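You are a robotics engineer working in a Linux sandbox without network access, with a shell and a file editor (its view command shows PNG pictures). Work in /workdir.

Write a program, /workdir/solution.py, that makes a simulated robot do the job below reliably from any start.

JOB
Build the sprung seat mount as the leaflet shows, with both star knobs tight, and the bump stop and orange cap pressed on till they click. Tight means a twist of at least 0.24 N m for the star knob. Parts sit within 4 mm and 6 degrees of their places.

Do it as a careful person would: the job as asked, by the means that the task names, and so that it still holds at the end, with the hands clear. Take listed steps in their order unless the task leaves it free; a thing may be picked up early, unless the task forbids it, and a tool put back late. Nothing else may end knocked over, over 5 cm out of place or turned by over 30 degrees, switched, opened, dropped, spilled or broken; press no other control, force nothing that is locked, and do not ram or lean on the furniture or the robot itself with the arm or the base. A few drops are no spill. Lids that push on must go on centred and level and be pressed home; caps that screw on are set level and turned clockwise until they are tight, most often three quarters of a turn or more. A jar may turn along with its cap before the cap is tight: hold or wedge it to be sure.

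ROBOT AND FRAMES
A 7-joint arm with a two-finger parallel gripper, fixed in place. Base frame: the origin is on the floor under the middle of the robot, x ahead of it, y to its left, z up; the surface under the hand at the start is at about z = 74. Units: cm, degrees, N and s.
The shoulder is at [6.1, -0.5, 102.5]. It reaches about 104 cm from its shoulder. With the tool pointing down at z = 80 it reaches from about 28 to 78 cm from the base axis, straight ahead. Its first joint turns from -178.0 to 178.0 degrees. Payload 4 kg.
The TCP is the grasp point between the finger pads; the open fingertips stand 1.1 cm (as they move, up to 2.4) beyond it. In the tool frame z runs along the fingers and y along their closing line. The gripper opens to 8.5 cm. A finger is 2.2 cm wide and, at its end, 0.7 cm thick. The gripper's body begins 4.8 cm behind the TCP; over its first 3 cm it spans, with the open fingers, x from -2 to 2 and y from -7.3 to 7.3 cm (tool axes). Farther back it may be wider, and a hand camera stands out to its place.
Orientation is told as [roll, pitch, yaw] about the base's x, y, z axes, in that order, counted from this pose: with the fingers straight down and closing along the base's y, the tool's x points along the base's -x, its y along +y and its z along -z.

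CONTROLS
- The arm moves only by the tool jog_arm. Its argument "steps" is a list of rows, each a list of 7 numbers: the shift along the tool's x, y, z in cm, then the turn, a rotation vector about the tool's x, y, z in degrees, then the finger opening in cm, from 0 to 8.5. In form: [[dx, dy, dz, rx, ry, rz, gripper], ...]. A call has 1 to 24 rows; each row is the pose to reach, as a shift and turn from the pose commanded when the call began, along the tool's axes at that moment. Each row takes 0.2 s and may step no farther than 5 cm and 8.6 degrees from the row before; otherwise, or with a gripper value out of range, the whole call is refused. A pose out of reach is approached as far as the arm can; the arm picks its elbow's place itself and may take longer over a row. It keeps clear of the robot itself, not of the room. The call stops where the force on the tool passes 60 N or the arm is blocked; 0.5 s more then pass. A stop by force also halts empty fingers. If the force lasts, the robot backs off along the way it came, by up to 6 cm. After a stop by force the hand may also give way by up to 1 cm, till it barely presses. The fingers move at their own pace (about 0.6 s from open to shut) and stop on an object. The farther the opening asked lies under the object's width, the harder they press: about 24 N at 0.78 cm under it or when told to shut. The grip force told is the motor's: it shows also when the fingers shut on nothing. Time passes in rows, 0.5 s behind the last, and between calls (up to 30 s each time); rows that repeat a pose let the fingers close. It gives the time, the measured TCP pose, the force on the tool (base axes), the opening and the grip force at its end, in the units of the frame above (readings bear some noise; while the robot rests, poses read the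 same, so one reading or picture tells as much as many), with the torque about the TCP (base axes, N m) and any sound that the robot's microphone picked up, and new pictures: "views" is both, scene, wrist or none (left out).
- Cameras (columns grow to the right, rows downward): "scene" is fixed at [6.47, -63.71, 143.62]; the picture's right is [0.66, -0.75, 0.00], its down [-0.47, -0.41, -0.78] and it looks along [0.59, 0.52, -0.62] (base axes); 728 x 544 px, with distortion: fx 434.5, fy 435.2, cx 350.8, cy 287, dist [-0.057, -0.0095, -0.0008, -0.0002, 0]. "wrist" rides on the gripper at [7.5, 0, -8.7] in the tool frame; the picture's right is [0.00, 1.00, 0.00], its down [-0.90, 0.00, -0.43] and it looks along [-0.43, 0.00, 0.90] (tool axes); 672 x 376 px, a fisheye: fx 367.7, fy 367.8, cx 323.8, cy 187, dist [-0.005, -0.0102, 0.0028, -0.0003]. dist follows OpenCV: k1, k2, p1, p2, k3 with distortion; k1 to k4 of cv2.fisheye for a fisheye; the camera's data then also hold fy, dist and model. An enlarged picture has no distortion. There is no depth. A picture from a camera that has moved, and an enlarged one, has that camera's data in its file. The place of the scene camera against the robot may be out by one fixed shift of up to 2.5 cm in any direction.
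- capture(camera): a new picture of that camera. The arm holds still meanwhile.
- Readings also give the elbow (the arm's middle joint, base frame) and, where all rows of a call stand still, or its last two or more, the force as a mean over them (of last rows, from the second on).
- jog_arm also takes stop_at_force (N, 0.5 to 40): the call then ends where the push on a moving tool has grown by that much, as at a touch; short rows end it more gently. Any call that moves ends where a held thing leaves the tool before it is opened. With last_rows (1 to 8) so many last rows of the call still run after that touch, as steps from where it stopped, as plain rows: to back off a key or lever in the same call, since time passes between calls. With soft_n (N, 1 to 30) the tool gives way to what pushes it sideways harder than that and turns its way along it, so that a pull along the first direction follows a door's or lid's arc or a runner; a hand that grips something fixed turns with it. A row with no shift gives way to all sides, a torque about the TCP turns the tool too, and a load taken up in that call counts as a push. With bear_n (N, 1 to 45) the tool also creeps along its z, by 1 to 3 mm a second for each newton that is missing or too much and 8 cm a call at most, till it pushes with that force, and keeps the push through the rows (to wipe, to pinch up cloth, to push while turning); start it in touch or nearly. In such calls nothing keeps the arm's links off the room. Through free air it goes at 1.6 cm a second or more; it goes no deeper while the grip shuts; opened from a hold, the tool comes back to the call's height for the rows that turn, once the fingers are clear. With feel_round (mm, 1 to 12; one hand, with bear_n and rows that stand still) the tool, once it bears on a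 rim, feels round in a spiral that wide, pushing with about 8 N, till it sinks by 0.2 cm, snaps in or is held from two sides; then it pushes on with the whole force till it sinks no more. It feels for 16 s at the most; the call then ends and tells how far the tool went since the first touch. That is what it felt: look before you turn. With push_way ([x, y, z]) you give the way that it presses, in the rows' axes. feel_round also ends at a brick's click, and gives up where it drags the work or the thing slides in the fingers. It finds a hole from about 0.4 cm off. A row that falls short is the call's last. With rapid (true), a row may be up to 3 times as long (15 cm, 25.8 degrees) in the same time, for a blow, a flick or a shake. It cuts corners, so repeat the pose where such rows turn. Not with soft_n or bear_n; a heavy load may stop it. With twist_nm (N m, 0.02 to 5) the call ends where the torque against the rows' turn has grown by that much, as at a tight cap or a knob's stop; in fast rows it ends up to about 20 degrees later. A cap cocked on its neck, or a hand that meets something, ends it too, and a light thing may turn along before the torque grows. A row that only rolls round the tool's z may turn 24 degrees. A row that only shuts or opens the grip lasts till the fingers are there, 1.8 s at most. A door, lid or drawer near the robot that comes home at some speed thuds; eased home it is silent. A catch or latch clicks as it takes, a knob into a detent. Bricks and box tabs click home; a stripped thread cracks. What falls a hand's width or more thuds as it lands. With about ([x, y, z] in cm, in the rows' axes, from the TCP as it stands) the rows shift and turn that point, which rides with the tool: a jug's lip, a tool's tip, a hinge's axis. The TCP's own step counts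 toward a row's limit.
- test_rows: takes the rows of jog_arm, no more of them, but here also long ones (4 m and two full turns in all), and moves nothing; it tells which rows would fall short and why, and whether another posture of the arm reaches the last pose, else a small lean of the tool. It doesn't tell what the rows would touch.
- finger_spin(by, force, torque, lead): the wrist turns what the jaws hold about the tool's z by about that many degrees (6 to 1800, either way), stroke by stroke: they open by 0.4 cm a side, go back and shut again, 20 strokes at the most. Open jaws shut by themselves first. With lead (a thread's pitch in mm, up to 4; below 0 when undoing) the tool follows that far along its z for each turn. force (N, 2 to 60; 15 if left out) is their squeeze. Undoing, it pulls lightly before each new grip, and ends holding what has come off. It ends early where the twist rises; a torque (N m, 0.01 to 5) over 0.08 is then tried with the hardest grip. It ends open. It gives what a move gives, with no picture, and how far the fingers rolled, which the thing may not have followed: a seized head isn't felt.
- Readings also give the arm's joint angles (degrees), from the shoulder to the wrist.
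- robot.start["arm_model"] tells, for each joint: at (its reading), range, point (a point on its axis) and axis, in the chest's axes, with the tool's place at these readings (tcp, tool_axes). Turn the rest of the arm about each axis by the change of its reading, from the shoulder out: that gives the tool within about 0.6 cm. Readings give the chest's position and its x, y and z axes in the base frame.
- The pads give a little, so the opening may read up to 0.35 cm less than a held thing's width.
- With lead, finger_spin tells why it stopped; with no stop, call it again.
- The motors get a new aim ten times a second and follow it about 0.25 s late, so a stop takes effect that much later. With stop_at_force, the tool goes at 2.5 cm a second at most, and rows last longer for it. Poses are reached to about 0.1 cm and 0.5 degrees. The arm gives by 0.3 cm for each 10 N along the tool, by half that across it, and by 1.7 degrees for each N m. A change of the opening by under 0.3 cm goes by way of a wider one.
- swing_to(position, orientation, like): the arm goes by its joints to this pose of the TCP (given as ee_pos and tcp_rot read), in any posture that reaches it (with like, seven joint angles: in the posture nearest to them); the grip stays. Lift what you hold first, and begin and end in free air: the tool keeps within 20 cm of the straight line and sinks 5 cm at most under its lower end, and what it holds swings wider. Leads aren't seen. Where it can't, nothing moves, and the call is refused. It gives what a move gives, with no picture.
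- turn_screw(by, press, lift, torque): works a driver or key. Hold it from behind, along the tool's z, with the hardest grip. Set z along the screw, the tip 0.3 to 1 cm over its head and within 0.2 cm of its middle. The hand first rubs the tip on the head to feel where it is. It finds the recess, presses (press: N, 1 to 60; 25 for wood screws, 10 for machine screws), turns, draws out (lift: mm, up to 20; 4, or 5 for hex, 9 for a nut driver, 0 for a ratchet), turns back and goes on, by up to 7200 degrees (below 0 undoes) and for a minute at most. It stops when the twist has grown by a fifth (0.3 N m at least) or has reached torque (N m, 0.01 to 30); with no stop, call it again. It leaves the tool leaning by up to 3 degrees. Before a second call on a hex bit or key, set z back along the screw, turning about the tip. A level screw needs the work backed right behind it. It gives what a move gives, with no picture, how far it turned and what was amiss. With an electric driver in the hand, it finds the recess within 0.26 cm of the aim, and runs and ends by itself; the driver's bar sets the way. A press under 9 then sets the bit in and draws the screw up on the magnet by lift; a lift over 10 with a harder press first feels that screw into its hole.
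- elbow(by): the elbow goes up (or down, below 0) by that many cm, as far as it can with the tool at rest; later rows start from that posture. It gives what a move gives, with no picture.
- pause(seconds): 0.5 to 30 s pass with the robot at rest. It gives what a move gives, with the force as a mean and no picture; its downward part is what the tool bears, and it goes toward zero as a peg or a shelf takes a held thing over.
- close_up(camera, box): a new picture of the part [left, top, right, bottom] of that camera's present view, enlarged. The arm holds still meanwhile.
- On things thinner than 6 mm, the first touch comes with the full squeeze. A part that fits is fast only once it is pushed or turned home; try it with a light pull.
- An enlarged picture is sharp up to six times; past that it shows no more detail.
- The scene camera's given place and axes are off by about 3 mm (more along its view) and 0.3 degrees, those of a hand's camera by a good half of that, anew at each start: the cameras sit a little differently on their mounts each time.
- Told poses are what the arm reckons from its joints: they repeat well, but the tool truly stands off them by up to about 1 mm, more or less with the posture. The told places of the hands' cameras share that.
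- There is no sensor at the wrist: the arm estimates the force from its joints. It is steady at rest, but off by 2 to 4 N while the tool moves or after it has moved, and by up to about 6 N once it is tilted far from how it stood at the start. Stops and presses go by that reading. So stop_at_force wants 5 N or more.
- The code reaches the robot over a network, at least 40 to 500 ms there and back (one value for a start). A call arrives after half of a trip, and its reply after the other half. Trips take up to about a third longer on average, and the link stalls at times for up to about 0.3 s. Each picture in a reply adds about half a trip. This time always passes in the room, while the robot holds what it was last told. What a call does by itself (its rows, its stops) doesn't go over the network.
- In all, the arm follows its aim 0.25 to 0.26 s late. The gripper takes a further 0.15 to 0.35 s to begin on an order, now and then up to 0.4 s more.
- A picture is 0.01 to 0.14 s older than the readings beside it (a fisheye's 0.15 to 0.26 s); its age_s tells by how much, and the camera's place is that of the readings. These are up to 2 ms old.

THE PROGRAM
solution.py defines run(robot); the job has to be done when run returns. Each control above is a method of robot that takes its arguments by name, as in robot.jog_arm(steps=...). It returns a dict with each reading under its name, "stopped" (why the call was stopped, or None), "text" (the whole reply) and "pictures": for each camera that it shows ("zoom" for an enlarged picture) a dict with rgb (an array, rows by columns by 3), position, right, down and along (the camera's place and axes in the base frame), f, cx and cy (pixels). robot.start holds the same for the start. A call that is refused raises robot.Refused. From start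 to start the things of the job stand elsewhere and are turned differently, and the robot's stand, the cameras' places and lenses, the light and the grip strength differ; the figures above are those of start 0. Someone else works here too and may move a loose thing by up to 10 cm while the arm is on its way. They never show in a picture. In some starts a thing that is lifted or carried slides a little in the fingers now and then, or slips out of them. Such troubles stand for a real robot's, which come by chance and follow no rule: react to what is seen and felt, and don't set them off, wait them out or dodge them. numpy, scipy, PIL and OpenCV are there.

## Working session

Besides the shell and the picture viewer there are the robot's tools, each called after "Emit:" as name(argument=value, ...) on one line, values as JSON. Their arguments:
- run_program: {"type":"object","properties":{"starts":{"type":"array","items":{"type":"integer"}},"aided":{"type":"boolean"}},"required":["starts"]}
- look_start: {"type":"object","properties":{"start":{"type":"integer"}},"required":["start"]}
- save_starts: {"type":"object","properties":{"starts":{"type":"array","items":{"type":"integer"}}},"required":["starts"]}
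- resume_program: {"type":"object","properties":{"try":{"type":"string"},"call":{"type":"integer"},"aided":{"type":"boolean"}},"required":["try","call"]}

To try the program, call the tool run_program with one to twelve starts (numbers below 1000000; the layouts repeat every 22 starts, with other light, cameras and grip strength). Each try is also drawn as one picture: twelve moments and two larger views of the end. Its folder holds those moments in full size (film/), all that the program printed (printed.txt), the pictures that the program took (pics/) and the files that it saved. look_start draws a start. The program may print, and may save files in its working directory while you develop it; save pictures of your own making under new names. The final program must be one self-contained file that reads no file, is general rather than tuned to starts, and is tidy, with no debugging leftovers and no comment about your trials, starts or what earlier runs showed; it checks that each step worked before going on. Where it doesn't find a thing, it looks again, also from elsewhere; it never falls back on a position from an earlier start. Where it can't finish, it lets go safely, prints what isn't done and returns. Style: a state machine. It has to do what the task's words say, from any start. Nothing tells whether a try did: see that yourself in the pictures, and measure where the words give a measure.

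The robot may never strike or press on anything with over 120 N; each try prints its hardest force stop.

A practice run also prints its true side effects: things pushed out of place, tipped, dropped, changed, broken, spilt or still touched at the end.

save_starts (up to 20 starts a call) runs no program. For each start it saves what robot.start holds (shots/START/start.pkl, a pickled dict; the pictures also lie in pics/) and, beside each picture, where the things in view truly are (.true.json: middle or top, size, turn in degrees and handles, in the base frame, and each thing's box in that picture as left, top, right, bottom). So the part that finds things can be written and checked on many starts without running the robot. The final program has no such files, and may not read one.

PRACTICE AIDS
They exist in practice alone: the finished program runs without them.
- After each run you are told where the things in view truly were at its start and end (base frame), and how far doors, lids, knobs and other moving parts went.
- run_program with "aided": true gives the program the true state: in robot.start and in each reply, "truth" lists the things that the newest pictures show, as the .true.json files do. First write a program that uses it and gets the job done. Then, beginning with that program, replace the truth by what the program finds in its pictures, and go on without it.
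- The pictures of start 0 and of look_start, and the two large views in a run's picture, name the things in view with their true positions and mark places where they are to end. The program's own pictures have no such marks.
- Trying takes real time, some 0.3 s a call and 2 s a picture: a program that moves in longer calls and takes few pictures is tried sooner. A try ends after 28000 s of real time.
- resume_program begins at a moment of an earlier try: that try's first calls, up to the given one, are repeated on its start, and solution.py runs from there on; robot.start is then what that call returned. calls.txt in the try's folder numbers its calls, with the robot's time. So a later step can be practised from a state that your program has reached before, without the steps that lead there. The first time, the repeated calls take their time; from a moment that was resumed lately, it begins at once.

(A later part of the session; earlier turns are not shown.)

```bash
cd /workdir; cat src/k_job.py
```

```text
# ----------------------------------------------------------------------------- the job

class Step:
    """One part of the leaflet: its pin (x along the base), and the heights of its place and the pin's top."""

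    def __init__(self, kind, x, z, mouth):
        self.kind, self.x, self.z, self.mouth = kind, x, z, mouth
        self.tries = self.misses = self.stalls = 0


def leaflet_steps():
    def on_posts(kind, z):
        return [Step(kind, x, z, POST_TOP) for x in (POST_X, -POST_X)]

    plate_z = 9.4
    on_spindle = [Step(kind, 0.0, z, plate_z + SPINDLE_TOP)
                  for kind, z in ((RACE, 10.0), (CAGE, 10.8), (FLANGE, 11.7), (CAP, 13.75))]
    return (on_posts(SEAT, 0.8) + [Step(BUMP, 0.0, 0.8, PEG_TOP)] + on_posts(SPRING, 1.6) + on_posts(BUSH, 7.6)
            + [Step(PLATE, 0.0, plate_z, POST_TOP)] + on_posts(BUFFER, 10.0) + on_posts(KNOB, 11.4) + on_spindle)


class Job:
    """The state machine. Each state is a method that returns the next state, or None at the end."""
    MOST_TRIES = 14
    CLOSE_DETAIL = 11.0
    TIGHT, FULL_TWIST = 0.35, 0.6

    def __init__(self, robot):
        self.robot, self.arm, self.world = robot, Arm(robot), World()
        self.steps = leaflet_steps()
        self.thing = self.grasp = self.plate_start = self.last_seen = None
        self.spin = self.short = 0.0
        self.surveys = self.mishaps = 0
        self.calibrated = self.base_found = False
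        self.eyes, self.searches = [], None

    def run(self):
        state = self.survey
        while state is not None:
            try:
                state = state()
            except Lost:
                print(f'The {self.thing.kind.name} slipped out of the fingers.')
                state = self.after_loss
            except (Blocked, self.robot.Refused, ValueError, cv2.error) as reason:
                print(f'A move or a measurement failed: {reason}')
                self.mishaps += 1
                state = self.get_free if self.mishaps < 25 else self.give_up

    # ---- shared moves and looks

    @property
    def step(self):
        return self.steps[0]

    def place(self, z):
        """The pose at height z on the pin of the present step."""
        return self.world.base @ Pose([self.step.x, 0.0, z])

    def candidates(self):
        return [thing for thing in self.world.loose if thing.kind is self.step.kind and thing.failures < 4]

    def height(self):
        """How high the underside of the load is above the table."""
        return self.world.base.local(self.arm.part.p)[2]

    def above(self, tool):
        return lifted(tool, max(self.arm.grip, self.arm.opening), self.arm.load, self.world.safe_height())

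    def rise(self):
        self.arm.line(self.above(self.arm.aim), free=True)

    def travel(self, goal):
        """Goes to the goal, or to above it where it is low."""
        arm = self.arm
        way = plan_route(self.world, arm, goal, arm.load)
        end = self.above(goal)
        arm.follow(way + straight(way[-1] if way else arm.aim, end) + [end] * 2, free=True)

    def sink(self, depth, step, force):
        """Goes down that far with care, going on past brief touches. True if it got there."""
        arm = self.arm
        goal = arm.pose.p[2] - depth
        for _ in range(5):
            start = arm.pose.p[2]
            if arm.feel_to(arm.aim.raised(goal - start), step, force):
                return True
            arm.ease_off()
            if arm.pose.p[2] < goal + 0.25 or arm.pose.p[2] > start - 0.12:
                break
        return arm.pose.p[2] < goal + 0.25

    def reset_posture(self, bearing):
        """Brings the elbow up and unwinds the wrist, high above the table."""
        arm = self.arm
        c = tool_coordinates(arm.aim)
        arm.follow(arm.arcs([arm.aim, tool_pose([np.clip(c[0], -30, 55), 50, 108, 0, 0, c[5]])]), free=True)
        for goal in (bearing, 0, 30):
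            try:
                return arm.swing(tool_pose([goal, 53, 110, 0, 0, -90]))
            except self.robot.Refused:
                continue

    def look(self, point, distance=25.0):
        """Takes a wide picture of the point from a place not yet tried, and takes in what it shows."""
        self.travel(plan_look(self.world, point, self.arm.aim, distance, self.eyes))
        view = self.arm.picture()
        self.eyes.append(view.camera.p)
        self.check_base(view)
        self.world.update(view)
        return view

    def check_base(self, view, least=0.5):
        """Follows the base if at least this share of it is in the picture. True if it was found."""
        world = self.world
        fit = world.fit_base(view, world.base, 0.0)
        if fit.framed < least:
            return False
        if fit.support < 0.7:
            fit = max(fit, world.fit_base(view, world.base, 1.5), key=lambda fit: fit.evidence)
        if fit.support > 0.55:
            world.base = fit.pose
            return True
        return world.find_base([Scan(view, world.wood)])

    def find_base_again(self):
        self.eyes = []
        for _ in range(3):
            self.travel(plan_look(self.world, self.world.base.p, self.arm.aim, 40.0, self.eyes))
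            view = self.arm.picture()
            self.eyes.append(view.camera.p)
            if self.check_base(view):
                return True
        return False

    def measure_load(self, *points):
        """Measures how the part sits in the fingers; gives the picture, or None if it does not show it."""
        arm = self.arm
        view = arm.look_at(np.vstack([arm.part.apply(arm.load.shape.points), *points]), 1.0)
        fit = fit_load(view, arm.load)
        if fit.agreement < 0.5:
            return None
        arm.load.pose = top_to_hand(arm.load.kind, arm.pose.inverse() @ fit.pose)
        view.carried = [(arm.load.shape, fit.pose)]
        return view

    # ---- states: finding

    def survey(self):
        """Looks the whole table over."""
        arm, world = self.arm, self.world
        reach, z, twist, first = ((53, 110, -90, -60), (58, 104, 0, -66), (44, 108, 90, -46))[self.surveys % 3]
        self.surveys += 1
        arm.set_grip(FULL_OPENING)
        self.rise()
        self.reset_posture(-30)
        views = []
        for bearing in range(first, 90, 28):
            pose = tool_pose(eased(np.array([bearing, reach, z, 0, -24 * (twist == 0), twist], float)))
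            try:
                arm.follow(arm.arcs([arm.aim, pose]) + [pose], free=True)
            except Blocked:
                break
            views.append(arm.picture())
        world.survey(views)
        if world.base is None:
            return self.survey if self.surveys < 3 else self.give_up
        return self.choose if self.calibrated else self.calibrate

    def calibrate(self):
        """Finds how the camera sits on the hand, from views of the base from three sides."""
        arm, world, fits = self.arm, self.world, []
        self.calibrated = True
        for twist in (-115, 0, 115):
            axes = tool_axes(azimuth(world.base.p), (0, 0), twist)
            self.travel(Pose(world.base.p + UP * 24 + axes[:, 0] * 1.5, axes))
            view = arm.look_at(world.base.apply(BASE.points))
            others = [pair for pair in world.solids() if pair[0] is not BASE]
            rough = world.fit_base(view, world.base, 1.0, others)
            fit = Fit(view, BASE, rough.pose, [0.3, 0.3, 0.3, 1, 1, 1], others=others)
            if fit.support > 0.6:
                fits.append(fit)
        if len(fits) == 3:
            arm.mount, world.base = calibrate(fits, world.base)
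        return self.choose

    def choose(self):
        """Picks the loose part for the next step."""
        if not self.steps:
            return self.finish
        self.step.tries += 1
        if self.step.tries > self.MOST_TRIES:
            return self.give_up
        if not self.candidates():
            return self.search
        self.thing = min(self.candidates(), key=lambda thing: (
            thing.failures + reach_of(thing.middle) / 60 + min(thing.pose.tilt, 90) / 90 - 3 * min(thing.score, 1.5)))
        self.eyes, self.searches = [], None
        return self.find

    def search(self):
        """Looks wherever the missing part is likeliest to be, and then everywhere."""
        world, kind = self.world, self.step.kind
        if self.searches is None:
            doubtful = [thing.middle for thing in sorted(world.loose, key=lambda thing: thing.score)
                        if thing.colour == kind.colour and (thing.detail < self.CLOSE_DETAIL or not thing.kind)]
            hiding = [pose.p for shape, pose in world.solids() if shape in (BASE, PLATE.shape)][:2]
            self.searches = [self.last_seen] * (self.last_seen is not None) + doubtful[:6] + hiding * 2
            self.eyes = []
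        while self.searches:
            self.look(self.searches.pop(0), 30.0)
            if self.candidates():
                return self.choose
        self.searches = None
        self.step.tries += 2
        return self.survey

    def find(self):
        """Looks at the chosen part from close by: it may have been moved."""
        world, kind, expected = self.world, self.thing.kind, self.thing.middle
        self.last_seen = expected
        for _ in range(3):
            self.look(expected)
            thing = world.nearest(kind, expected)
            if thing is None or flat_distance(thing.middle, expected) > 14:
                return self.choose
            if flat_distance(thing.middle, expected) < 4:
                world.update(self.arm.look_at(thing.points, 3.5))
                thing = world.nearest(kind, expected)
                if thing is None or flat_distance(thing.middle, expected) > 4:
                    return self.choose
                if thing.detail > self.CLOSE_DETAIL:
                    break
            expected = thing.middle
        thing.failures, self.thing = self.thing.failures, thing
        if kind is PLATE and self.plate_start is None:
            self.plate_start = thing.pose.p
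        self.grasp = plan_grasp(world, thing, self.arm.aim)
        return self.approach if self.grasp else self.make_room

    # ---- states: picking up

    def make_room(self):
        """Chooses between taking a neighbour away and pushing the part into the open."""
        world, thing = self.world, self.thing
        thing.failures += 1
        for other in world.loose:
            if (other.kind and other is not thing and other.failures < 2
                    and flat_distance(other.middle, thing.middle) < other.shape.span + 9
                    and plan_grasp(world, thing, self.arm.aim, other) and plan_grasp(world, other, self.arm.aim)):
                self.thing, self.eyes = other, []
                return self.find
        return self.nudge

    def nudge(self):
        """Drags the part along with the closed fingertips."""
        arm, world, thing = self.arm, self.world, self.thing
        plan = plan_nudge(world, thing)
        if plan is None:
            world.snags = []
            return self.choose
        tool, shift = plan
        arm.grip = 0.0
        self.travel(tool)
        if arm.feel_to(tool.raised(0.6), hold=2):
            arm.true_up(tool.raised(0.6))
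            self.sink(1.2, 0.2, 6)
            arm.line(arm.aim.raised(-0.18), hold=1)
            arm.feel_to(arm.aim.shifted(shift), 0.6, 14)
        self.rise()
        arm.set_grip(FULL_OPENING)
        thing.pose, thing.detail, world.snags = thing.pose.shifted(shift / 2), 0.0, []
        return self.choose

    def approach(self):
        """Comes down over the part and measures it once more."""
        arm, world, thing, grasp = self.arm, self.world, self.thing, self.grasp
        arm.grip = max(grasp.opening, 6.0)
        self.travel(grasp.tool)
        if not arm.feel_to(grasp.tool.raised(4.0 + 3.0 * (thing.kind is PLATE)), hold=2):
            return self.snagged
        view = arm.look_at(thing.points, 1.5)
        others = world.near(thing.middle, 6, thing)
        fit = Fit(view, thing.shape, grasp.part, [0.2, 0.2, 0.08, 1.5, 1.5, 4], 0.5, None, others, thing.colour)
        if fit.agreement < 0.55:
            thing.failures, thing.detail = thing.failures + 0.5, 0.0
            return self.choose
        grasp.tool = grasp.tool.shifted(fit.pose.apply(thing.shape.middle) - thing.middle)
        thing.pose = fit.pose
        return self.close_on

    def close_on(self):
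        """Goes down round the part and grips it."""
        arm, thing, grasp = self.arm, self.thing, self.grasp
        arm.grip = grasp.opening
        over = grasp.tool.raised(arm.aim.p[2] - grasp.tool.p[2])
        arm.line(over, hold=1, free=True)
        arm.true_up(over)
        if not self.sink(arm.pose.p[2] - grasp.tool.p[2], 4.6, 8):
            return self.snagged
        arm.set_grip(grasp.width - 1.05)
        widest = 3.95 if thing.kind is KNOB else grasp.width
        if arm.squeeze < 4 or not grasp.width - 0.45 < arm.opening < widest + 0.25:
            arm.set_grip(grasp.opening)
            return self.snagged
        self.world.loose.remove(thing)
        arm.load = held(thing, arm.pose)
        return self.lift

    def snagged(self):
        """Notes where the fingertips met something, so that the next grasp is another one."""
        arm = self.arm
        half, tip = arm.opening / 2 + 0.4, fingertip(arm.opening)
        self.world.snags.append(arm.pose.apply([[0, -half, tip], [0, half, tip]]))
        self.thing.failures, self.thing.detail = self.thing.failures + 1, 0.0
        self.rise()
        return self.choose

    def lift(self):
        """Lifts the part and checks that it is held well enough to be mounted."""
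        arm = self.arm
        arm.feel_to(arm.aim.raised(2.5), force=14)
        self.rise()
        self.world.snags, self.base_found = [], False
        return self.set_down if self.measure_load() is None else self.carry

    def set_down(self):
        """Stands the part on a free spot, or else back where it was, to be picked up again in a better way."""
        arm, world, load = self.arm, self.world, self.arm.load
        shun = [(self.plate_start, 13.0)] * (self.plate_start is not None) + [(world.base.p, 15.0)]
        tool = plan_set_down(world, load, arm.opening, arm.aim, shun) or self.grasp.tool
        self.travel(tool)
        if arm.feel_to(tool.raised(0.5), force=8, hold=2):
            arm.true_up(tool.raised(0.5))
            self.sink(0.6, 0.2, 6)
        world.loose.append(Thing(load.kind, arm.part, 2.0))
        arm.let_go(arm.opening + 1.5)
        self.rise()
        return self.choose

    # ---- states: mounting

    def carry(self):
        """Brings the part up beside its pin, where one picture shows both, and measures them."""
        arm, world, step = self.arm, self.world, self.step
        load = arm.load
        if load.kind is not step.kind or lean_in_hand(Pose(), load.pose) > load.kind.most_lean + 4:
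            return self.set_down
        plan = plan_mounting(world, load, self.place(step.z), arm.opening, arm.aim)
        if plan is None:
            return self.set_down
        self.spin, self.short = plan
        tool = tool_for(load, self.place(step.mouth + 1.0), self.spin)
        self.travel(tool.shifted(-unit(tool.R[:, 0] * [1, 1, 0]) * (min(load.shape.radius, 4.2) + 1.3)))
        before = world.base
        if not self.check_base(arm.look_at(world.base.apply(BASE.points), 2.0), 0.15) and not self.base_found:
            self.base_found = self.find_base_again()
            return self.carry_again if self.base_found else self.set_down
        if flat_distance(before.apply([step.x, 0, 0]), self.place(0).p) > 1.0:
            return self.carry_again
        tops = [[x, 0, step.mouth] for x in ((POST_X, -POST_X) if load.kind is PLATE else (step.x,))]
        view = self.measure_load(world.base.apply(tops))
        if view is None:
            return self.set_down
        if step.mouth > POST_TOP:
            world.refit_built(view, PLATE)
        return self.insert

    def carry_again(self):
        self.step.tries += 1
        return self.carry if self.step.tries <= self.MOST_TRIES else self.give_up

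    def tool_at(self, z):
        """The tool pose that has the load on its pin with its underside at height z."""
        place = self.place(z)
        if self.step.mouth > POST_TOP:
            plate = next(thing for thing in self.world.built if thing.kind is PLATE)
            spindle = (self.world.base @ plate.pose).apply(UP * SPINDLE_TOP)
            place = Pose([*spindle[:2], place.p[2]], place.R)
        return tool_for(self.arm.load, place, self.spin)

    def lower_to(self, z, step, force=9):
        """Lowers the load to height z. True if it got there."""
        return self.sink(self.height() - z, step, force)

    def insert(self):
        """Threads the part on its pin."""
        arm, step = self.arm, self.step
        near = self.tool_at(step.mouth + 0.5)
        arm.line(self.above(near), free=True)
        if not arm.feel_to(near, hold=2):
            return self.back_out
        arm.true_up(near)
        arm.sounds = ''
        if step.kind in FASTENED:
            self.lower_to(step.z, 0.2, 7)
            return self.screw_on if step.kind is KNOB else self.press_on
        if not self.lower_to(step.mouth - 0.7, 0.2):
            arm.feel_round(10)
            if self.height() > step.mouth - 0.4:
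                return self.back_out
        goal = step.z + self.short
        if not self.lower_to(goal + 0.4, 1.0) and self.height() > goal + 0.5:
            arm.feel_round(10)
        self.lower_to(goal - 0.1, 0.2, 7)
        return self.release if self.seated(goal + 0.45) or step.misses > 2 else self.back_out

    def seated(self, z):
        """Whether the part in the fingers has come below height z, upright and centred on its pin."""
        self.measure_load()
        part = self.arm.part
        return part.tilt < 12 and self.height() < z and flat_distance(part.p, self.place(z).p) < 0.55

    def back_out(self):
        """Draws the part off again, to measure it anew or, every third time, to grip it anew."""
        self.step.misses += 1
        self.arm.feel_to(self.arm.aim.raised(2.0), force=20)
        self.rise()
        return self.carry_again if self.step.misses % 3 else self.set_down

    def press_on(self):
        """Presses a bump stop or cap on with the part still in the fingers, once its pin has entered it."""
        arm, entered = self.arm, self.step.mouth - 0.35
        if self.height() > entered and self.step.misses:
            arm.feel_round(8)
        if self.height() > entered and not arm.clicked:
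            return self.back_out
        arm.press(20)
        arm.ease_off()
        if not arm.clicked:
            arm.feel_round(28)
        return self.release if arm.clicked or self.seated(entered) else self.back_out

    def release(self):
        arm = self.arm
        arm.let_go(arm.opening + 1.2)
        self.rise()
        return self.press_home if self.step.kind in (BUMP, CAP) and not arm.clicked else self.verify

    def press_home(self):
        """Presses on the top of the part with the closed fingertips."""
        arm, step = self.arm, self.step
        top = self.place(step.z + step.kind.shape.height).p
        tool = plan_pressing(self.world, top + UP * fingertip(0), arm.aim)
        arm.grip = 0.0
        self.travel(tool)
        arm.sounds = ''
        if arm.feel_to(tool.raised(1.3), hold=2):
            arm.true_up(tool.raised(1.3))
            arm.feel_to(tool.raised(-0.3), 0.2, 8)
            arm.press(40)
        arm.ease_off()
        self.rise()
        return self.verify

    def screw_on(self):
        """Turns the knob on to its thread while holding it, and tries it with a light pull."""
        arm = self.arm
        if self.step.misses > 1:
            arm.feel_round(8)
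        start, centre = arm.aim, arm.part.p
        sweep = min(arm.joints[6] + 135, 270)
        for angles in np.array_split(np.arange(8, sweep, 8), 2):
            sunk = arm.aim.p[2] - start.p[2]
            arm.follow([start.turned(turn_z(-angle), centre).raised(sunk) for angle in angles], bear_n=6)
        low = arm.pose.p[2]
        arm.line(arm.aim.raised(0.75), hold=2, step=0.25)
        if arm.pose.p[2] > low + 0.3:
            return self.back_out
        arm.line(arm.aim.raised(-0.5), hold=1)
        arm.let_go(5.4)
        return self.tighten

    def tighten(self):
        """Spins the knob down until it stalls twice running, at well over the twist that is asked for."""
        arm, world, step = self.arm, self.world, self.step
        arm.grip = 5.4
        self.rise()
        over = self.place(POST_TOP + 6).p
        self.travel(Pose(over, tool_axes(azimuth(over), (0, 0), 0)))
        self.check_base(arm.look_at(world.base.apply(BASE.points), 2.0), 0.15)
        fit, there = self.see_part()
        if not there:
            return self.verify
        tool = Pose([*self.place(POST_TOP).p[:2], fit.pose.p[2] + 1.15 + fingertip(3.4)], arm.aim.R)
        arm.feel_to(tool, force=8, hold=2)
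        arm.true_up(tool)
        step.stalls = 0
        for _ in range(8):
            arm.call('finger_spin', by=120 if step.stalls else 1800, lead=1.5, torque=self.FULL_TWIST)
            arm.grip = min(arm.opening, FULL_OPENING)
            slipped_at = re.search(r'about ([\d.]+) N m', arm.stopped or '')
            stalled = 'torque asked' in (arm.stopped or '') or (slipped_at and float(slipped_at[1]) > self.TIGHT)
            step.stalls = step.stalls + 1 if stalled else 0
            if step.stalls == 2 or (arm.stopped and not stalled):
                break
        arm.set_grip(5.8)
        self.rise()
        return self.verify

    # ---- states: checking

    def see_part(self):
        """The fit of the present step's part on its pin, and whether it is there at all."""
        world, step = self.world, self.step
        place = self.place(step.z)
        view = self.arm.look_at(place.apply(step.kind.shape.points), 1.5)
        fit = fit_on_pin(view, step.kind, place, world.assembly())
        share = colour_share(view, world.wood, step.kind, fit.pose, world.assembly())
        return fit, fit.agreement > 0.5 and share > 0.4

    def verify(self):
        """Checks that the part sits at its place."""
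        arm, world, step = self.arm, self.world, self.step
        arm.grip, self.eyes = FULL_OPENING, []
        arm.line(arm.aim.raised(max(0.0, self.place(step.z).p[2] + 12 - arm.aim.p[2])), hold=3, free=True)
        for attempt in range(3):
            if attempt:
                self.look(self.place(step.z).p, 22.0)
            fit, there = self.see_part()
            x, y, z = self.place(step.z).local(fit.pose.p)
            home = z < (0.3 if step.kind in FASTENED else 0.45) and np.hypot(x, y) < 0.6
            if there and home:
                break
        if not there:
            self.last_seen = self.place(0).p
            return self.choose
        if not home or (step.kind is KNOB and step.stalls < 2):
            step.tries += 2
            if step.tries > self.MOST_TRIES:
                return self.give_up
            if step.kind in FASTENED:
                return self.tighten if step.kind is KNOB else self.press_home
            self.thing = Thing(step.kind, fit.pose, 2.0)
            world.loose.append(self.thing)
            self.grasp = plan_grasp(world, self.thing, arm.aim)
            return self.approach if self.grasp else self.give_up
        world.build(step.kind, Pose([step.x, 0.0, step.z]), fit.pose)
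        print(f'The {step.kind.name} is on.')
        self.steps.pop(0)
        self.last_seen = None
        return self.choose

    def after_loss(self):
        """Finds out where a part went that slipped out of the fingers."""
        arm = self.arm
        self.last_seen = np.r_[arm.pose.p[:2], TABLE]
        arm.set_grip(arm.opening + 2.0)
        self.rise()
        arm.call('pause', seconds=2.0)
        if flat_distance(self.last_seen, self.place(0).p) < 2.0 and self.thing.kind is self.step.kind:
            return self.verify
        self.eyes = []
        self.look(self.last_seen, 34.0)
        return self.choose

    def get_free(self):
        """Backs off upward after a blocked move and sorts the arm's posture out."""
        arm = self.arm
        arm.aim = arm.pose
        arm.line(self.above(arm.aim).raised(2.0))
        if self.mishaps % 2:
            arm.call('elbow', by=15)
        else:
            self.reset_posture(0)
        if self.world.base is None:
            return self.survey
        return self.carry_again if arm.load is not None else self.choose

    def finish(self):
        """Takes the hand well clear of the finished mount."""
        self.arm.grip = FULL_OPENING
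        self.arm.line(self.above(self.arm.aim).raised(4.0), hold=2)
        print('The seat mount is built.')

    def give_up(self):
        """Lets go of what is held as gently as it can, and tells what is left."""
        arm = self.arm
        try:
            if arm.load is not None:
                spots = free_spots(self.world, arm.load.shape.radius)
                if spots:
                    self.travel(arm.aim.shifted((spots[0] - arm.part.p) * [1, 1, 0]))
                arm.feel_to(arm.aim.raised(TABLE - lowest(arm.aim, arm.opening, arm.load)), force=7)
                arm.let_go(arm.opening + 1.5)
            self.rise()
        except (Lost, Blocked, self.robot.Refused):
            arm.load = None
        print('Not done:', ', '.join(step.kind.name for step in self.steps))


def run(robot):
    Job(robot).run()
```

```bash
cd /workdir; sed -n 300,454p runs/034_start1005/calls.txt | cut -c1-260
```

```text
300 526.0 s jog_arm
301 528.6 s jog_arm
302 530.8 s jog_arm
303 534.6 s jog_arm
304 538.3 s jog_arm
305 540.0 s jog_arm
306 541.2 s jog_arm
307 542.9 s jog_arm
308 543.8 s jog_arm
309 548.0 s jog_arm
310 548.2 s close_up
311 549.4 s close_up
312 552.6 s jog_arm
313 617.7 s finger_spin
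314 683.4 s finger_spin
315 695.7 s finger_spin
316 696.8 s jog_arm
317 697.7 s jog_arm
318 699.4 s jog_arm
319 699.7 s close_up
320 702.0 s jog_arm
321 702.3 s close_up
322 704.4 s close_up
323 706.9 s jog_arm
324 707.2 s close_up
325 709.1 s close_up
326 714.3 s jog_arm
327 714.6 s close_up
328 716.0 s close_up
329 719.1 s jog_arm
330 725.0 s jog_arm
331 725.2 s close_up
332 727.4 s jog_arm
333 729.7 s jog_arm
334 731.1 s jog_arm
335 732.8 s jog_arm
336 734.4 s jog_arm
337 734.6 s close_up
338 740.4 s jog_arm
339 741.5 s jog_arm
340 741.8 s close_up
341 744.9 s jog_arm
342 745.1 s close_up
343 748.2 s jog_arm
344 748.4 s close_up
345 749.7 s close_up
346 750.8 s jog_arm
347 753.2 s jog_arm
348 754.8 s jog_arm
349 755.7 s jog_arm
350 757.5 s jog_arm
351 757.8 s close_up
352 759.1 s close_up
353 760.4 s jog_arm
354 762.8 s jog_arm
355 764.3 s jog_arm
356 765.3 s jog_arm
357 766.8 s jog_arm
358 767.1 s close_up
359 768.4 s close_up
360 769.5 s jog_arm
361 771.9 s jog_arm
362 773.6 s jog_arm
363 774.6 s jog_arm
364 777.5 s jog_arm
365 784.9 s jog_arm
366 786.4 s jog_arm
367 787.7 s jog_arm
368 789.4 s jog_arm
369 791.6 s jog_arm
370 791.9 s close_up
371 793.8 s close_up
372 797.2 s jog_arm
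373 803.0 s jog_arm
374 803.3 s close_up
375 805.0 s jog_arm
376 807.4 s jog_arm
377 808.8 s jog_arm
378 810.5 s jog_arm
379 812.7 s jog_arm
380 813.0 s close_up
381 816.0 s jog_arm
382 816.2 s close_up
383 819.7 s jog_arm
384 820.0 s close_up
385 823.5 s jog_arm
386 823.7 s close_up
387 825.1 s close_up
388 826.2 s jog_arm
389 828.7 s jog_arm
390 831.0 s jog_arm
391 832.0 s jog_arm
392 833.6 s jog_arm
393 833.9 s close_up
394 835.2 s close_up
395 836.3 s jog_arm
396 838.8 s jog_arm
397 840.3 s jog_arm
398 841.4 s jog_arm
399 843.0 s jog_arm
400 843.2 s close_up
401 844.6 s close_up
402 845.7 s jog_arm
403 848.2 s jog_arm
404 849.8 s jog_arm
405 850.7 s jog_arm
406 853.7 s jog_arm
407 861.1 s jog_arm
408 862.5 s jog_arm
409 863.6 s jog_arm
410 865.9 s jog_arm
411 868.1 s jog_arm
412 868.3 s close_up
413 869.9 s close_up
414 873.3 s jog_arm
415 879.3 s jog_arm
416 879.5 s close_up
417 881.4 s jog_arm
418 884.4 s jog_arm
419 885.8 s jog_arm
420 887.6 s jog_arm
421 889.9 s jog_arm
422 890.1 s close_up
423 893.3 s jog_arm
424 893.5 s close_up
425 894.9 s close_up
426 896.1 s jog_arm
427 898.6 s jog_arm
428 900.1 s jog_arm
429 901.1 s jog_arm
430 902.7 s jog_arm
431 902.9 s close_up
432 906.5 s jog_arm
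433 906.7 s close_up
434 910.2 s jog_arm
435 910.4 s close_up
436 911.7 s close_up
437 912.8 s jog_arm
438 915.4 s jog_arm
439 917.1 s jog_arm
440 918.0 s jog_arm
441 919.8 s jog_arm
442 920.1 s close_up
443 921.3 s close_up
444 922.4 s jog_arm
445 924.9 s jog_arm
446 926.4 s jog_arm
447 927.4 s jog_arm
448 931.0 s jog_arm
449 938.5 s jog_arm
450 939.6 s jog_arm
451 941.0 s jog_arm
452 942.4 s jog_arm
453 944.7 s jog_arm
454 945.6 s jog_arm
```

View /workdir/runs/034_start1005/film.png

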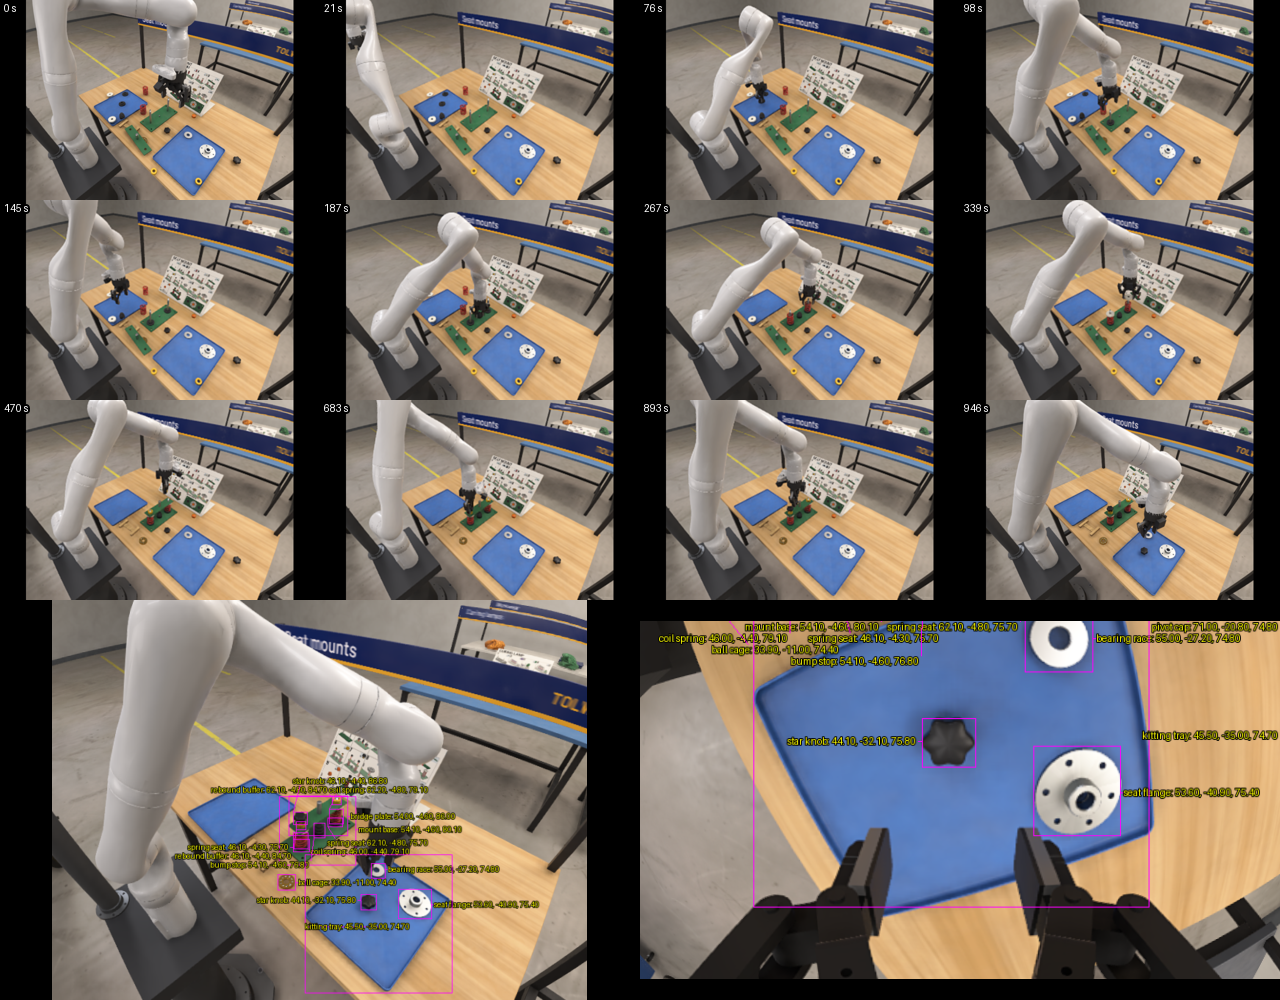

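```bash
cd /workdir; ls runs/034_start1005/pics | tail -150 | tr '\n' ' '; ls runs/034_start1005/film; cat tmp/m.py; cat dev/show.py
```

```text
241_zoom.json 241_zoom.png 248_zoom.json 248_zoom.png 250_zoom.json 250_zoom.png 252_zoom.json 252_zoom.png 254_zoom.json 254_zoom.png 255_zoom.json 255_zoom.png 262_zoom.json 262_zoom.png 266_zoom.json 266_zoom.png 268_zoom.json 268_zoom.png 269_zoom.json 269_zoom.png 272_zoom.json 272_zoom.png 279_zoom.json 279_zoom.png 281_zoom.json 281_zoom.png 282_zoom.json 282_zoom.png 288_zoom.json 288_zoom.png 292_zoom.json 292_zoom.png 295_zoom.json 295_zoom.png 296_zoom.json 296_zoom.png 299_zoom.json 299_zoom.png 305_zoom.json 305_zoom.png 308_zoom.json 308_zoom.png 309_zoom.json 309_zoom.png 315_zoom.json 315_zoom.png 319_zoom.json 319_zoom.png 321_zoom.json 321_zoom.png 322_zoom.json 322_zoom.png 326_zoom.json 326_zoom.png 332_zoom.json 332_zoom.png 335_zoom.json 335_zoom.png 337_zoom.json 337_zoom.png 339_zoom.json 339_zoom.png 340_zoom.json 340_zoom.png 352_zoom.json 352_zoom.png 353_zoom.json 353_zoom.png 363_zoom.json 363_zoom.png 365_zoom.json 365_zoom.png 366_zoom.json 366_zoom.png 368_zoom.json 368_zoom.png 369_zoom.json 369_zoom.png 371_zoom.json 371_zoom.png 372_zoom.json 372_zoom.png 376_zoom.json 376_zoom.png 382_zoom.json 382_zoom.png 385_zoom.json 385_zoom.png 387_zoom.json 387_zoom.png 389_zoom.json 389_zoom.png 390_zoom.json 390_zoom.png 396_zoom.json 396_zoom.png 397_zoom.json 397_zoom.png 404_zoom.json 404_zoom.png 405_zoom.json 405_zoom.png 416_zoom.json 416_zoom.png 417_zoom.json 417_zoom.png 420_zoom.json 420_zoom.png 427_zoom.json 427_zoom.png 429_zoom.json 429_zoom.png 431_zoom.json 431_zoom.png 433_zoom.json 433_zoom.png 434_zoom.json 434_zoom.png 440_zoom.json 440_zoom.png 441_zoom.json 441_zoom.png 447_zoom.json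 447_zoom.png 448_zoom.json 448_zoom.png 460_zoom.json 460_zoom.png 461_zoom.json 461_zoom.png 464_zoom.json 464_zoom.png 470_zoom.json 470_zoom.png 473_zoom.json 473_zoom.png 474_zoom.json 474_zoom.png 480_zoom.json 480_zoom.png 482_zoom.json 482_zoom.png 484_zoom.json 484_zoom.png 485_zoom.json 485_zoom.png 491_zoom.json 491_zoom.png 492_zoom.json 492_zoom.png 00_0s.png
01_21s.png
02_76s.png
03_98s.png
04_145s.png
05_187s.png
06_267s.png
07_339s.png
08_470s.png
09_683s.png
10_893s.png
11_946s.png
exec(open('/workdir/dev/load.py').read())
ims=[]
for a in sys.argv[3:]:
    run,n=a.split(':'); S,V=dbg(run); v=V[int(n)]
    ims.append((255*(v.rgb[:,:,::-1]/255.)**.75).astype(np.uint8).copy())
mont(ims,'/workdir/tmp/a.png',int(sys.argv[1]),int(sys.argv[2]))
"""show.py RUN cols width n n n ... (n or n- for no overlay; nw = world after)"""
exec(open('/workdir/dev/load.py').read())
S,V=dbg(sys.argv[1]); ims=[]
for a in sys.argv[4:]:
    n=int(a.rstrip('-w')); v=V[n]
    im=(255*(v.rgb[:,:,::-1]/255.)**.75).astype(np.uint8).copy()
    if a[-1]=='w':
        s=[s for s in S if s[2]>n][0]; J=_J(); J.world=w=World(); restore(J,s[3])
        draw(v,w.assembly()+[(t.shape,t.pose) for t in w.loose if t.kind]+[(TRAY,t) for t in w.trays],im); draw(v,[(t.shape,t.pose) for t in w.loose if not t.kind],im,(255,0,255))
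    elif a[-1]!='-': draw(v,[(shape_of(k),Pose(p,R)) for k,p,R in v.fits],im)
    cv2.putText(im,f'{n} {v.tag}',(5,25),0,0.8,(0,0,0),4); cv2.putText(im,f'{n} {v.tag}',(5,25),0,0.8,(255,255,255),2); ims.append(im)
mont(ims,'/workdir/tmp/a.png',int(sys.argv[2]),int(sys.argv[3]))
```

```bash
cd /workdir; cat src/j_measure.py; cat src/h_world.py
```

```text
# ----------------------------------------------------------------------------- measuring

def calibrate(fits, base):
    """The hand camera's true place against its told one, from fits of the base in several views."""
    roots = [np.linalg.cholesky(fit.information + np.eye(6)).T for fit in fits]

    def poses(x):
        return Pose(x[:3], turn(x[3:6])), Pose(base.p + x[6:9], turn([x[9], x[10], x[11]]) @ base.R)

    def errors(x):
        mount, true = poses(x)
        rows = [x / [0.12, 0.12, 0.12, 0.18, 0.18, 0.18, 2, 2, 0.06, 0.06, 0.06, 2]]
        for fit, root in zip(fits, roots):
            shown = fit.view.camera @ (fit.view.told @ mount).inverse() @ true
            away = np.r_[shown.apply(BASE.middle) - fit.pose.apply(BASE.middle),
                         np.radians(rotvec(shown.R @ fit.pose.R.T))]
            rows.append(root @ away)
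        return np.concatenate(rows)

    return poses(least_squares(errors, np.zeros(12)).x)


def top_to_hand(kind, part):
    """The same pose in the tool's frame, with a reversible part's top taken to face the hand."""
    if kind.reversible and part.axis[2] > 0:
        return part.turned(turn([0, 180, 0]), part.apply(kind.shape.middle))
    return part


def held(thing, tool):
    """The thing in the tool's frame, once the pads have squared it up between them."""
    kind, part = thing.kind, tool.inverse() @ thing.pose
    part = part.turned(align(part.axis, part.axis * [1, 0, 1]), part.apply(UP * np.mean(kind.band[:2])))
    return Thing(kind, top_to_hand(kind, part.shifted([0, -part.p[1], 0])))


def fit_load(view, load):
    """The fit of the part in the fingers, which may have slid or swivelled there."""
    tool, kind = view.tool, load.kind
    guess = tool @ load.pose
    closing = tool.R[:, 1]
    pivot = guess.apply(UP * np.mean(kind.band[:2]))

    def attempt(swivel, slide, search):
        start = guess.turned(turn(closing * swivel), pivot).shifted(tool.axis * slide)
        axes = np.c_[unit(np.cross(closing, start.axis)), closing, start.axis]
        return Fit(view, load.shape, start, [0.3, 0.06, 0.3, 1, 5, 8], search, axes, colour=kind.colour)

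    best = attempt(0, 0.0, 0.0)
    for starts in (itertools.product((0, -10, 10, -22, 22, -40, 40), (0.0,), (0.6, 1.5)),
                   itertools.product(range(-120, 121, 15), (0.0, 1.2, 2.4), (1.2,))):
        if best.agreement < 0.75:
            other = max((attempt(*start) for start in starts), key=lambda fit: fit.evidence)
            if other.evidence > best.evidence + 0.1 * abs(best.evidence):
                best = other
    return best


def fit_on_pin(view, kind, place, others):
    """The fit of a part that is threaded on at its place, or hangs above it. A spring may also stand off centre."""
    spins = (0, 20, 40) if kind is KNOB else (0,)
    play, searches = (0.25, (0.0, 1.2)) if kind is SPRING else (0.08, (0.0,))
    fits = [Fit(view, kind.shape, Pose(place.p + UP * rise, place.R @ turn_z(spin)),
                [play, play, 0.25, 1.5, 1.5, 1 if kind is PLATE else 15], search, None, others, kind.colour)
            for rise in (0.0, 0.4, 0.8, 1.3, 1.9) for spin in spins for search in searches]
    return max(fits, key=lambda fit: fit.evidence)


def colour_share(view, wood, kind, pose, others):
    """How much of the part's visible skin has the part's colour in the picture."""
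    scan, eye = Scan(view, wood, 30), view.camera.p
    points = pose.apply(kind.shape.points)
    for shape, at in [(kind.shape, pose), *others]:
        points = points[~shape.hides(at.local(points), at.local(eye))]
    points = points[scan.at(scan.seen, points)]
    mask = scan.masks[kind.colour] | (kind.colour == 'pale' and scan.masks['black'])
    return float(scan.at(grown(mask, 2), points).mean()) if len(points) else 0.0


class World:
    """What is known about the table. built holds the mounted parts, with poses in the base's frame."""
    RECOGNISED = 1.1

    def __init__(self):
        self.wood = self.table = self.leaflet = self.base = None
        self.trays, self.loose, self.built, self.snags = [], [], [], []

    # ---- what stands where

    def assembly(self):
        if self.base is None:
            return []
        return [(BASE, self.base)] + [(thing.shape, self.base @ thing.pose) for thing in self.built]

    def solids(self, without=None):
        return self.assembly() + [(t.shape, t.pose) for t in self.loose if t is not without and t.kind]

    def near(self, point, distance, without=None):
        return [(shape, pose) for shape, pose in self.solids(without)
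                if flat_distance(pose.p, point) < distance + shape.span]

    def nearest(self, kind, point):
        return min((thing for thing in self.loose if thing.kind is kind), default=None,
                   key=lambda thing: flat_distance(thing.middle, point))

    def build(self, kind, place, seen):
        """Counts a part as mounted at this place on the base."""
        self.loose = [thing for thing in self.loose if np.linalg.norm(thing.pose.p - seen.p) > 2.0]
        self.built.append(Thing(kind, self.base.inverse() @ seen if kind is KNOB else place))

    def refit_built(self, view, kind):
        thing = next(thing for thing in self.built if thing.kind is kind)
        others = [(other.shape, self.base @ other.pose) for other in self.built if other is not thing]
        fit = Fit(view, thing.shape, self.base @ thing.pose, [0.08, 0.08, 0.04, 0.4, 0.4, 0.4], others=others)
        if fit.support > 0.5:
            thing.pose = self.base.inverse() @ fit.pose

    def platforms(self, without=None):
        """The level surfaces above the table top, highest first, as (pose, size, height)."""
        slabs = [(pose, 2 * shape.pieces[0].half, pose.p[2] + shape.pieces[0].thickness)
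                 for shape, pose in self.solids(without) if shape in (BASE, PLATE.shape)]
        slabs += [(tray, np.array(TRAY_SIZE) - 2 * RIM_WIDTH, TABLE + TRAY_FLOOR) for tray in self.trays]
        return sorted(slabs, key=lambda slab: -slab[2])

    def floors_behind(self, view, pixel):
        """The heights of the surfaces that a thing seen at this pixel may lie on."""
        heights = [z for pose, size, z in self.platforms()
                   if (np.abs(pose.local(view.on_level(pixel, z + 0.8))[:2]) < size / 2).all()]
        return heights + [TABLE] if not heights or heights[-1] > TABLE + 1 else heights

    def floor_under(self, point, without=None):
        return max([TABLE] + [z for pose, size, z in self.platforms(without)
                              if z < point[2] and (np.abs(pose.local(point)[:2]) < size / 2).all()])

    def edge_distance(self, point):
        """How far the point is inside the table's outline."""
        return cv2.pointPolygonTest(self.table[:, :2].astype(np.float32), tuple(map(float, point[:2])), True)

    def leaflet_faces(self, wider=0.0):
        """Points on the leaflet's board and on its foot."""
        x = np.linspace(-1, 1, 46) * (LEAFLET_SIZE[0] / 2 + wider)
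        up = np.array([0, np.sin(np.radians(LEAFLET_LEAN)), np.cos(np.radians(LEAFLET_LEAN))])
        return [self.leaflet.apply((x[:, None, None] * [1, 0, 0] + np.arange(length + 0.5)[:, None] * way)
                                   .reshape(-1, 3) + 0.3 * UP)
                for way, length in ((up, LEAFLET_SIZE[1]), (level(90), LEAFLET_FOOT))] if self.leaflet else []

    def rims(self):
        rings = []
        for inset in (0.0, RIM_WIDTH):
            corners = np.array([[1, 1], [-1, 1], [-1, -1], [1, -1], [1, 1]]) * (np.array(TRAY_SIZE) / 2 - inset)
            ring = np.vstack([np.linspace(a, b, 80) for a, b in zip(corners, corners[1:])])
            rings += [np.c_[ring, np.full(len(ring), z)] for z in (RIM_HEIGHT, RIM_HEIGHT / 2)]
        return [tray.apply(np.vstack(rings)) for tray in self.trays]

    def safe_height(self):
        """The height above which nothing but the leaflet is in the way."""
        return max([TABLE + POST_TOP] + [pose.p[2] + shape.height for shape, pose in self.solids()]) + 2.0

    def obstacles(self, *without):
        """Points on everything that the hand or its load must not touch."""
        clouds = [pose.apply(shape.points) for shape, pose in self.assembly()]
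        clouds += [thing.points for thing in self.loose if thing not in without]
        return np.vstack(clouds + self.rims() + self.leaflet_faces(1.5) + self.snags)

    # ---- taking in pictures

    def survey(self, views):
        """Finds everything anew from pictures that cover the table."""
        self.wood = wood_colour(views) if self.wood is None else self.wood
        if self.wood is None:
            return
        scans = [Scan(view, self.wood) for view in views]
        ground = Overhead(scans, TABLE)
        regions, _ = ndimage.label(grown(eroded(ground.share('table', 'blue') > 0.45, 2), 4))
        top = (ground.share('table') > 0.9) & (Overhead(scans, TABLE - TABLE_THICKNESS).share('table') > 0.9)
        top &= (regions > 0) & (regions == np.bincount(regions[regions > 0], minlength=1).argmax())
        if top.sum() < 400:
            return
        self.table = ground.points[top][ConvexHull(ground.points[top][:, :2]).vertices]
        on_table = np.zeros(top.shape, np.uint8)
        cv2.fillConvexPoly(on_table, cv2.convexHull(np.argwhere(top)[:, ::-1].astype(np.int32)), 1)
        self.find_leaflet(ground, on_table > 0)
        self.loose, self.snags = [], []
        self.find_trays(scans, on_table > 0)
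        self.find_base(scans)
        self.find_plate(scans)
        for scan in sorted(scans, key=lambda scan: -scan.masks['table'].mean()):
            self.find_parts(scan)

    def update(self, view):
        """Checks the trays and the loose parts against one picture."""
        scan = Scan(view, self.wood)
        self.trays = [self.fit_tray(view, tray) for tray in self.trays]
        self.check_plate(scan)
        self.find_parts(scan)

    def check_plate(self, scan):
        plate = next((thing for thing in self.loose if thing.kind is PLATE), None)
        if plate is not None:
            top = plate.pose.apply([[x, y, PLATE_THICKNESS] for x in range(-10, 11) for y in (-1.8, 1.8)])
            seen = scan.at(scan.seen, top)
            if seen.mean() > 0.8 and scan.at(scan.masks['green'], top)[seen].mean() < 0.6:
                self.loose.remove(plate)
            elif seen.mean() < 0.9 or scan.full.scale(plate.pose.p) < 1.2 * plate.detail:
                return
        self.find_plate([scan])

    def find_leaflet(self, ground, on_table):
        facing = int(azimuth(self.table.mean(0))) - 90
        paper = (ground.looks > 0) * eroded(on_table, 3) * (1 - ground.share('wood', 'blue'))
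        pose, filled = ground.rectangle(paper * (0.5 + ground.share('pale') / 2), ground.share('wood', 'blue'),
                                        (LEAFLET_SIZE[0] + 1, 5), range(facing - 60, facing + 60, 2), True)
        if filled > 0.5:
            self.leaflet = pose.shifted(-2.5 * pose.R[:, 1])

    def find_trays(self, scans, on_table):
        rims = Overhead(scans, TABLE + 1.0)
        blue, self.trays = rims.share('blue') * on_table, []
        for _ in range(2):
            pose, filled = rims.rectangle(blue, rims.share('wood'), TRAY_SIZE)
            if filled > 0.4:
                blue = blue * ~rims.covered(pose, TRAY_SIZE)
                self.trays.append(self.fit_tray(self.best_view(scans, TRAY, pose), pose))

    def fit_tray(self, view, pose):
        """The tray near this pose, or farther off if it is not there."""
        best = None
        for play in (1.5, 10.0):
            fit = Fit(view, TRAY, pose, [play, play, 0.02, 0.02, 0.02, 6], play, None,
                      self.near(pose.p, 20), 'blue outline')
            if best is None or fit.evidence > max(best.evidence, 0) + 40:
                best = fit
            if best.support > 0.5 or best.seen < 0.15:
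                break
        return best.pose if best.support > 0.5 and best.evidence > 20 else pose

    @staticmethod
    def best_view(scans, shape, pose):
        points = pose.apply(shape.points)
        return max(scans, key=lambda scan: scan.at(scan.seen, points).mean() ** 4 * scan.full.scale(pose.p)).full

    def green_on_table(self, scans, z):
        """An overhead map, and its green apart from the leaflet's print."""
        overhead = Overhead(scans, z)
        green = overhead.share('green')
        if self.leaflet:
            local = self.leaflet.local(overhead.points)
            green = green * ~((local[..., 1] > -0.5) & (np.abs(local[..., 0]) < 22 + local[..., 1]))
        return overhead, green

    def find_base(self, scans):
        """Looks for the base anywhere in these pictures; True if it is there."""
        overhead, green = self.green_on_table(scans, TABLE + BASE_THICKNESS)
        pose, filled = overhead.rectangle(green, overhead.share('wood', 'blue'), (25, 11))
        if filled < 0.35:
            return False
        if self.base is not None and pose.R[:, 0] @ self.base.R[:, 0] < 0:
            pose = Pose(pose.p, pose.R @ turn_z(180))
        view = self.best_view(scans, BASE, pose)
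        fit = max((self.fit_base(view, Pose(pose.p, pose.R @ turn_z(yaw)), 2.0) for yaw in (0, -3, 3, -7, 7)),
                  key=lambda fit: fit.evidence)
        fit = self.fit_base(view, fit.pose, 0.3)
        if fit.support > 0.45:
            self.base = fit.pose
        return fit.support > 0.45

    def fit_base(self, view, guess, search, others=()):
        guess = Pose([*guess.p[:2], TABLE], turn_z(heading(guess.R[:, 0])))
        others = [(thing.shape, guess @ thing.pose) for thing in self.built] + list(others)
        return Fit(view, BASE, guess, [0.4, 0.4, 0.05, 0.1, 0.1, 2], search, others=others)

    def find_plate(self, scans):
        """Looks for the loose bridge plate. Where most of it lies on the base, its edges have to confirm it."""
        if any(shape is PLATE.shape for shape, _ in [*self.assembly(), *scans[0].full.carried]):
            return
        overhead, green = self.green_on_table(scans, TABLE + 1.5)
        if self.base is not None:
            green = green * ~overhead.covered(self.base, (26, 12))
        pose, filled = overhead.rectangle(green, overhead.share('wood', 'blue'), (21, 5.2))
        if filled < 0.01:
            return
        fit = fit_plate(self.best_view(scans, PLATE.shape, pose), pose.raised(0.9), self.assembly())
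        if filled > 0.4 or (fit.support > 0.65 and fit.seen > 0.6):
            plate = Thing(PLATE, fit.pose, 2 * fit.support)
            plate.detail = fit.scale * fit.seen ** 3
            self.loose = [thing for thing in self.loose if thing.kind is not PLATE] + [plate]

    def find_parts(self, scan):
        """Checks the loose parts against one picture, and adds those that are new in it."""
        view = scan.view
        hiding = self.leaflet_faces(1.0) + [
            outline for shape, pose in self.solids() if shape is BASE or shape is PLATE.shape
            for outline in shape.outlines(pose)[1:]]
        hiding += [outline for thing in self.built if thing.kind is not PLATE
                   for outline in thing.shape.outlines(self.base @ thing.pose)]
        clear = scan.seen & ~view.silhouette(hiding, 3)
        rows, cols = np.indices(clear.shape)
        flat = view.on_level(np.stack([cols, rows], -1), TABLE)
        sides = unit(np.cross(UP, np.roll(self.table, -1, 0) - self.table))
        inside = np.min([(flat - corner) @ side for corner, side in zip(self.table, sides)], 0)
        for colour in ('orange', 'yellow', 'red', 'black', 'pale'):
            allowed = clear & (inside > {'red': -6.0, 'orange': -1.5, 'yellow': -1.5}.get(colour, 0.3))
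            mask = scan.patches(colour, allowed)
            known = allowed & (mask | ~grown(scan.masks['red'] | self.covering(scan), 2))
            outdated = [thing for thing in self.loose
                        if thing.colour == colour and not self.still_holds(scan, thing, mask, known)]
            self.loose = [thing for thing in self.loose if thing not in outdated]
            self.add_parts(scan, colour, mask, known, outdated)

    def covering(self, scan):
        """Where the bridge plate shows, which may hide parts under it."""
        plates = [shape.outlines(pose)[0] for shape, pose in self.solids() if shape is PLATE.shape]
        return scan.view.silhouette(plates, 2) & scan.masks['green']

    @staticmethod
    def detail(scan, thing, known):
        """How well this picture shows the thing: its pixels a cm, less for what is hidden or aslant."""
        steep = unit(scan.view.camera.p - thing.middle)[2]
        return scan.full.scale(thing.middle) * scan.at(known, thing.points).mean() ** 3 * steep

    def still_holds(self, scan, thing, mask, known):
        """False where the picture shows that the thing has gone, or shows it better than before."""
        visible = scan.at(known, thing.points).mean()
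        if visible < 0.5:
            return True
        match = overlap(scan.view, mask, known, thing.shape.outlines(thing.pose))
        return (match > (0.6 if visible > 0.9 and thing.kind else 0.15)
                and self.detail(scan, thing, known) < 1.2 * thing.detail)

    def add_parts(self, scan, colour, mask, known, outdated):
        view, mounted = scan.view, [thing.kind for thing in self.built]
        kinds = [kind for kind in ROUND_KINDS if kind.colour == colour and mounted.count(kind) < 1 + (kind in PAIRED)]
        left = mask & ~view.silhouette([outline for thing in self.loose if thing.colour == colour
                                        for outline in thing.shape.outlines(thing.pose)], 4)
        for _ in range(10):
            depth = ndimage.distance_transform_edt(np.pad(left, 1))[1:-1, 1:-1]
            peak = np.array(np.unravel_index(depth.argmax(), depth.shape))
            floors = self.floors_behind(view, peak[::-1])
            scale = view.scale(view.on_level(peak[::-1], floors[0]))
            if depth.max() < 0.45 * scale:
                return
            regions, _ = ndimage.label(left)
            patch = regions == regions[tuple(peak)]
            centre = np.argwhere(patch).mean(0)
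            seeds = [centre[::-1]] + ([peak[::-1]] if np.linalg.norm(peak - centre) > 0.7 * scale else [])
            spot = view.on_level(seeds[0], floors[0] + 1)
            area, thing = patch.sum() / scale ** 2, None
            if 2.5 < area < 150:
                earlier = [old for old in outdated if old.kind in kinds and scan.at(patch, old.points).mean() > 0.3]
                thing = recognise(scan, kinds, mask, known, seeds, floors, self.near(spot, 6), earlier)
            if thing is not None and thing.score > self.RECOGNISED:
                left &= ~view.silhouette(thing.shape.outlines(thing.pose), 4)
                real = self.edge_distance(thing.middle) > (-1.0 if thing.pose.tilt < 15 else 1.0)
            else:
                radius = min(np.sqrt(area / np.pi), 4.0)
                lump = Shape(pin(radius, 0, 7 if colour == 'red' else min(2 * radius, 3.0), 0.2))
                thing = Thing(None, Pose([*spot[:2], floors[0]]), 0.0, lump, colour)
                left &= ~patch
                real = (3 < area < 150 and depth.max() > 0.7 * scale and self.edge_distance(spot) > 1.5
                        and all(flat_distance(spot, other.middle) > 2 for other in self.loose))
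            thing.detail = self.detail(scan, thing, known)
            if real:
                self.loose.append(thing)
```

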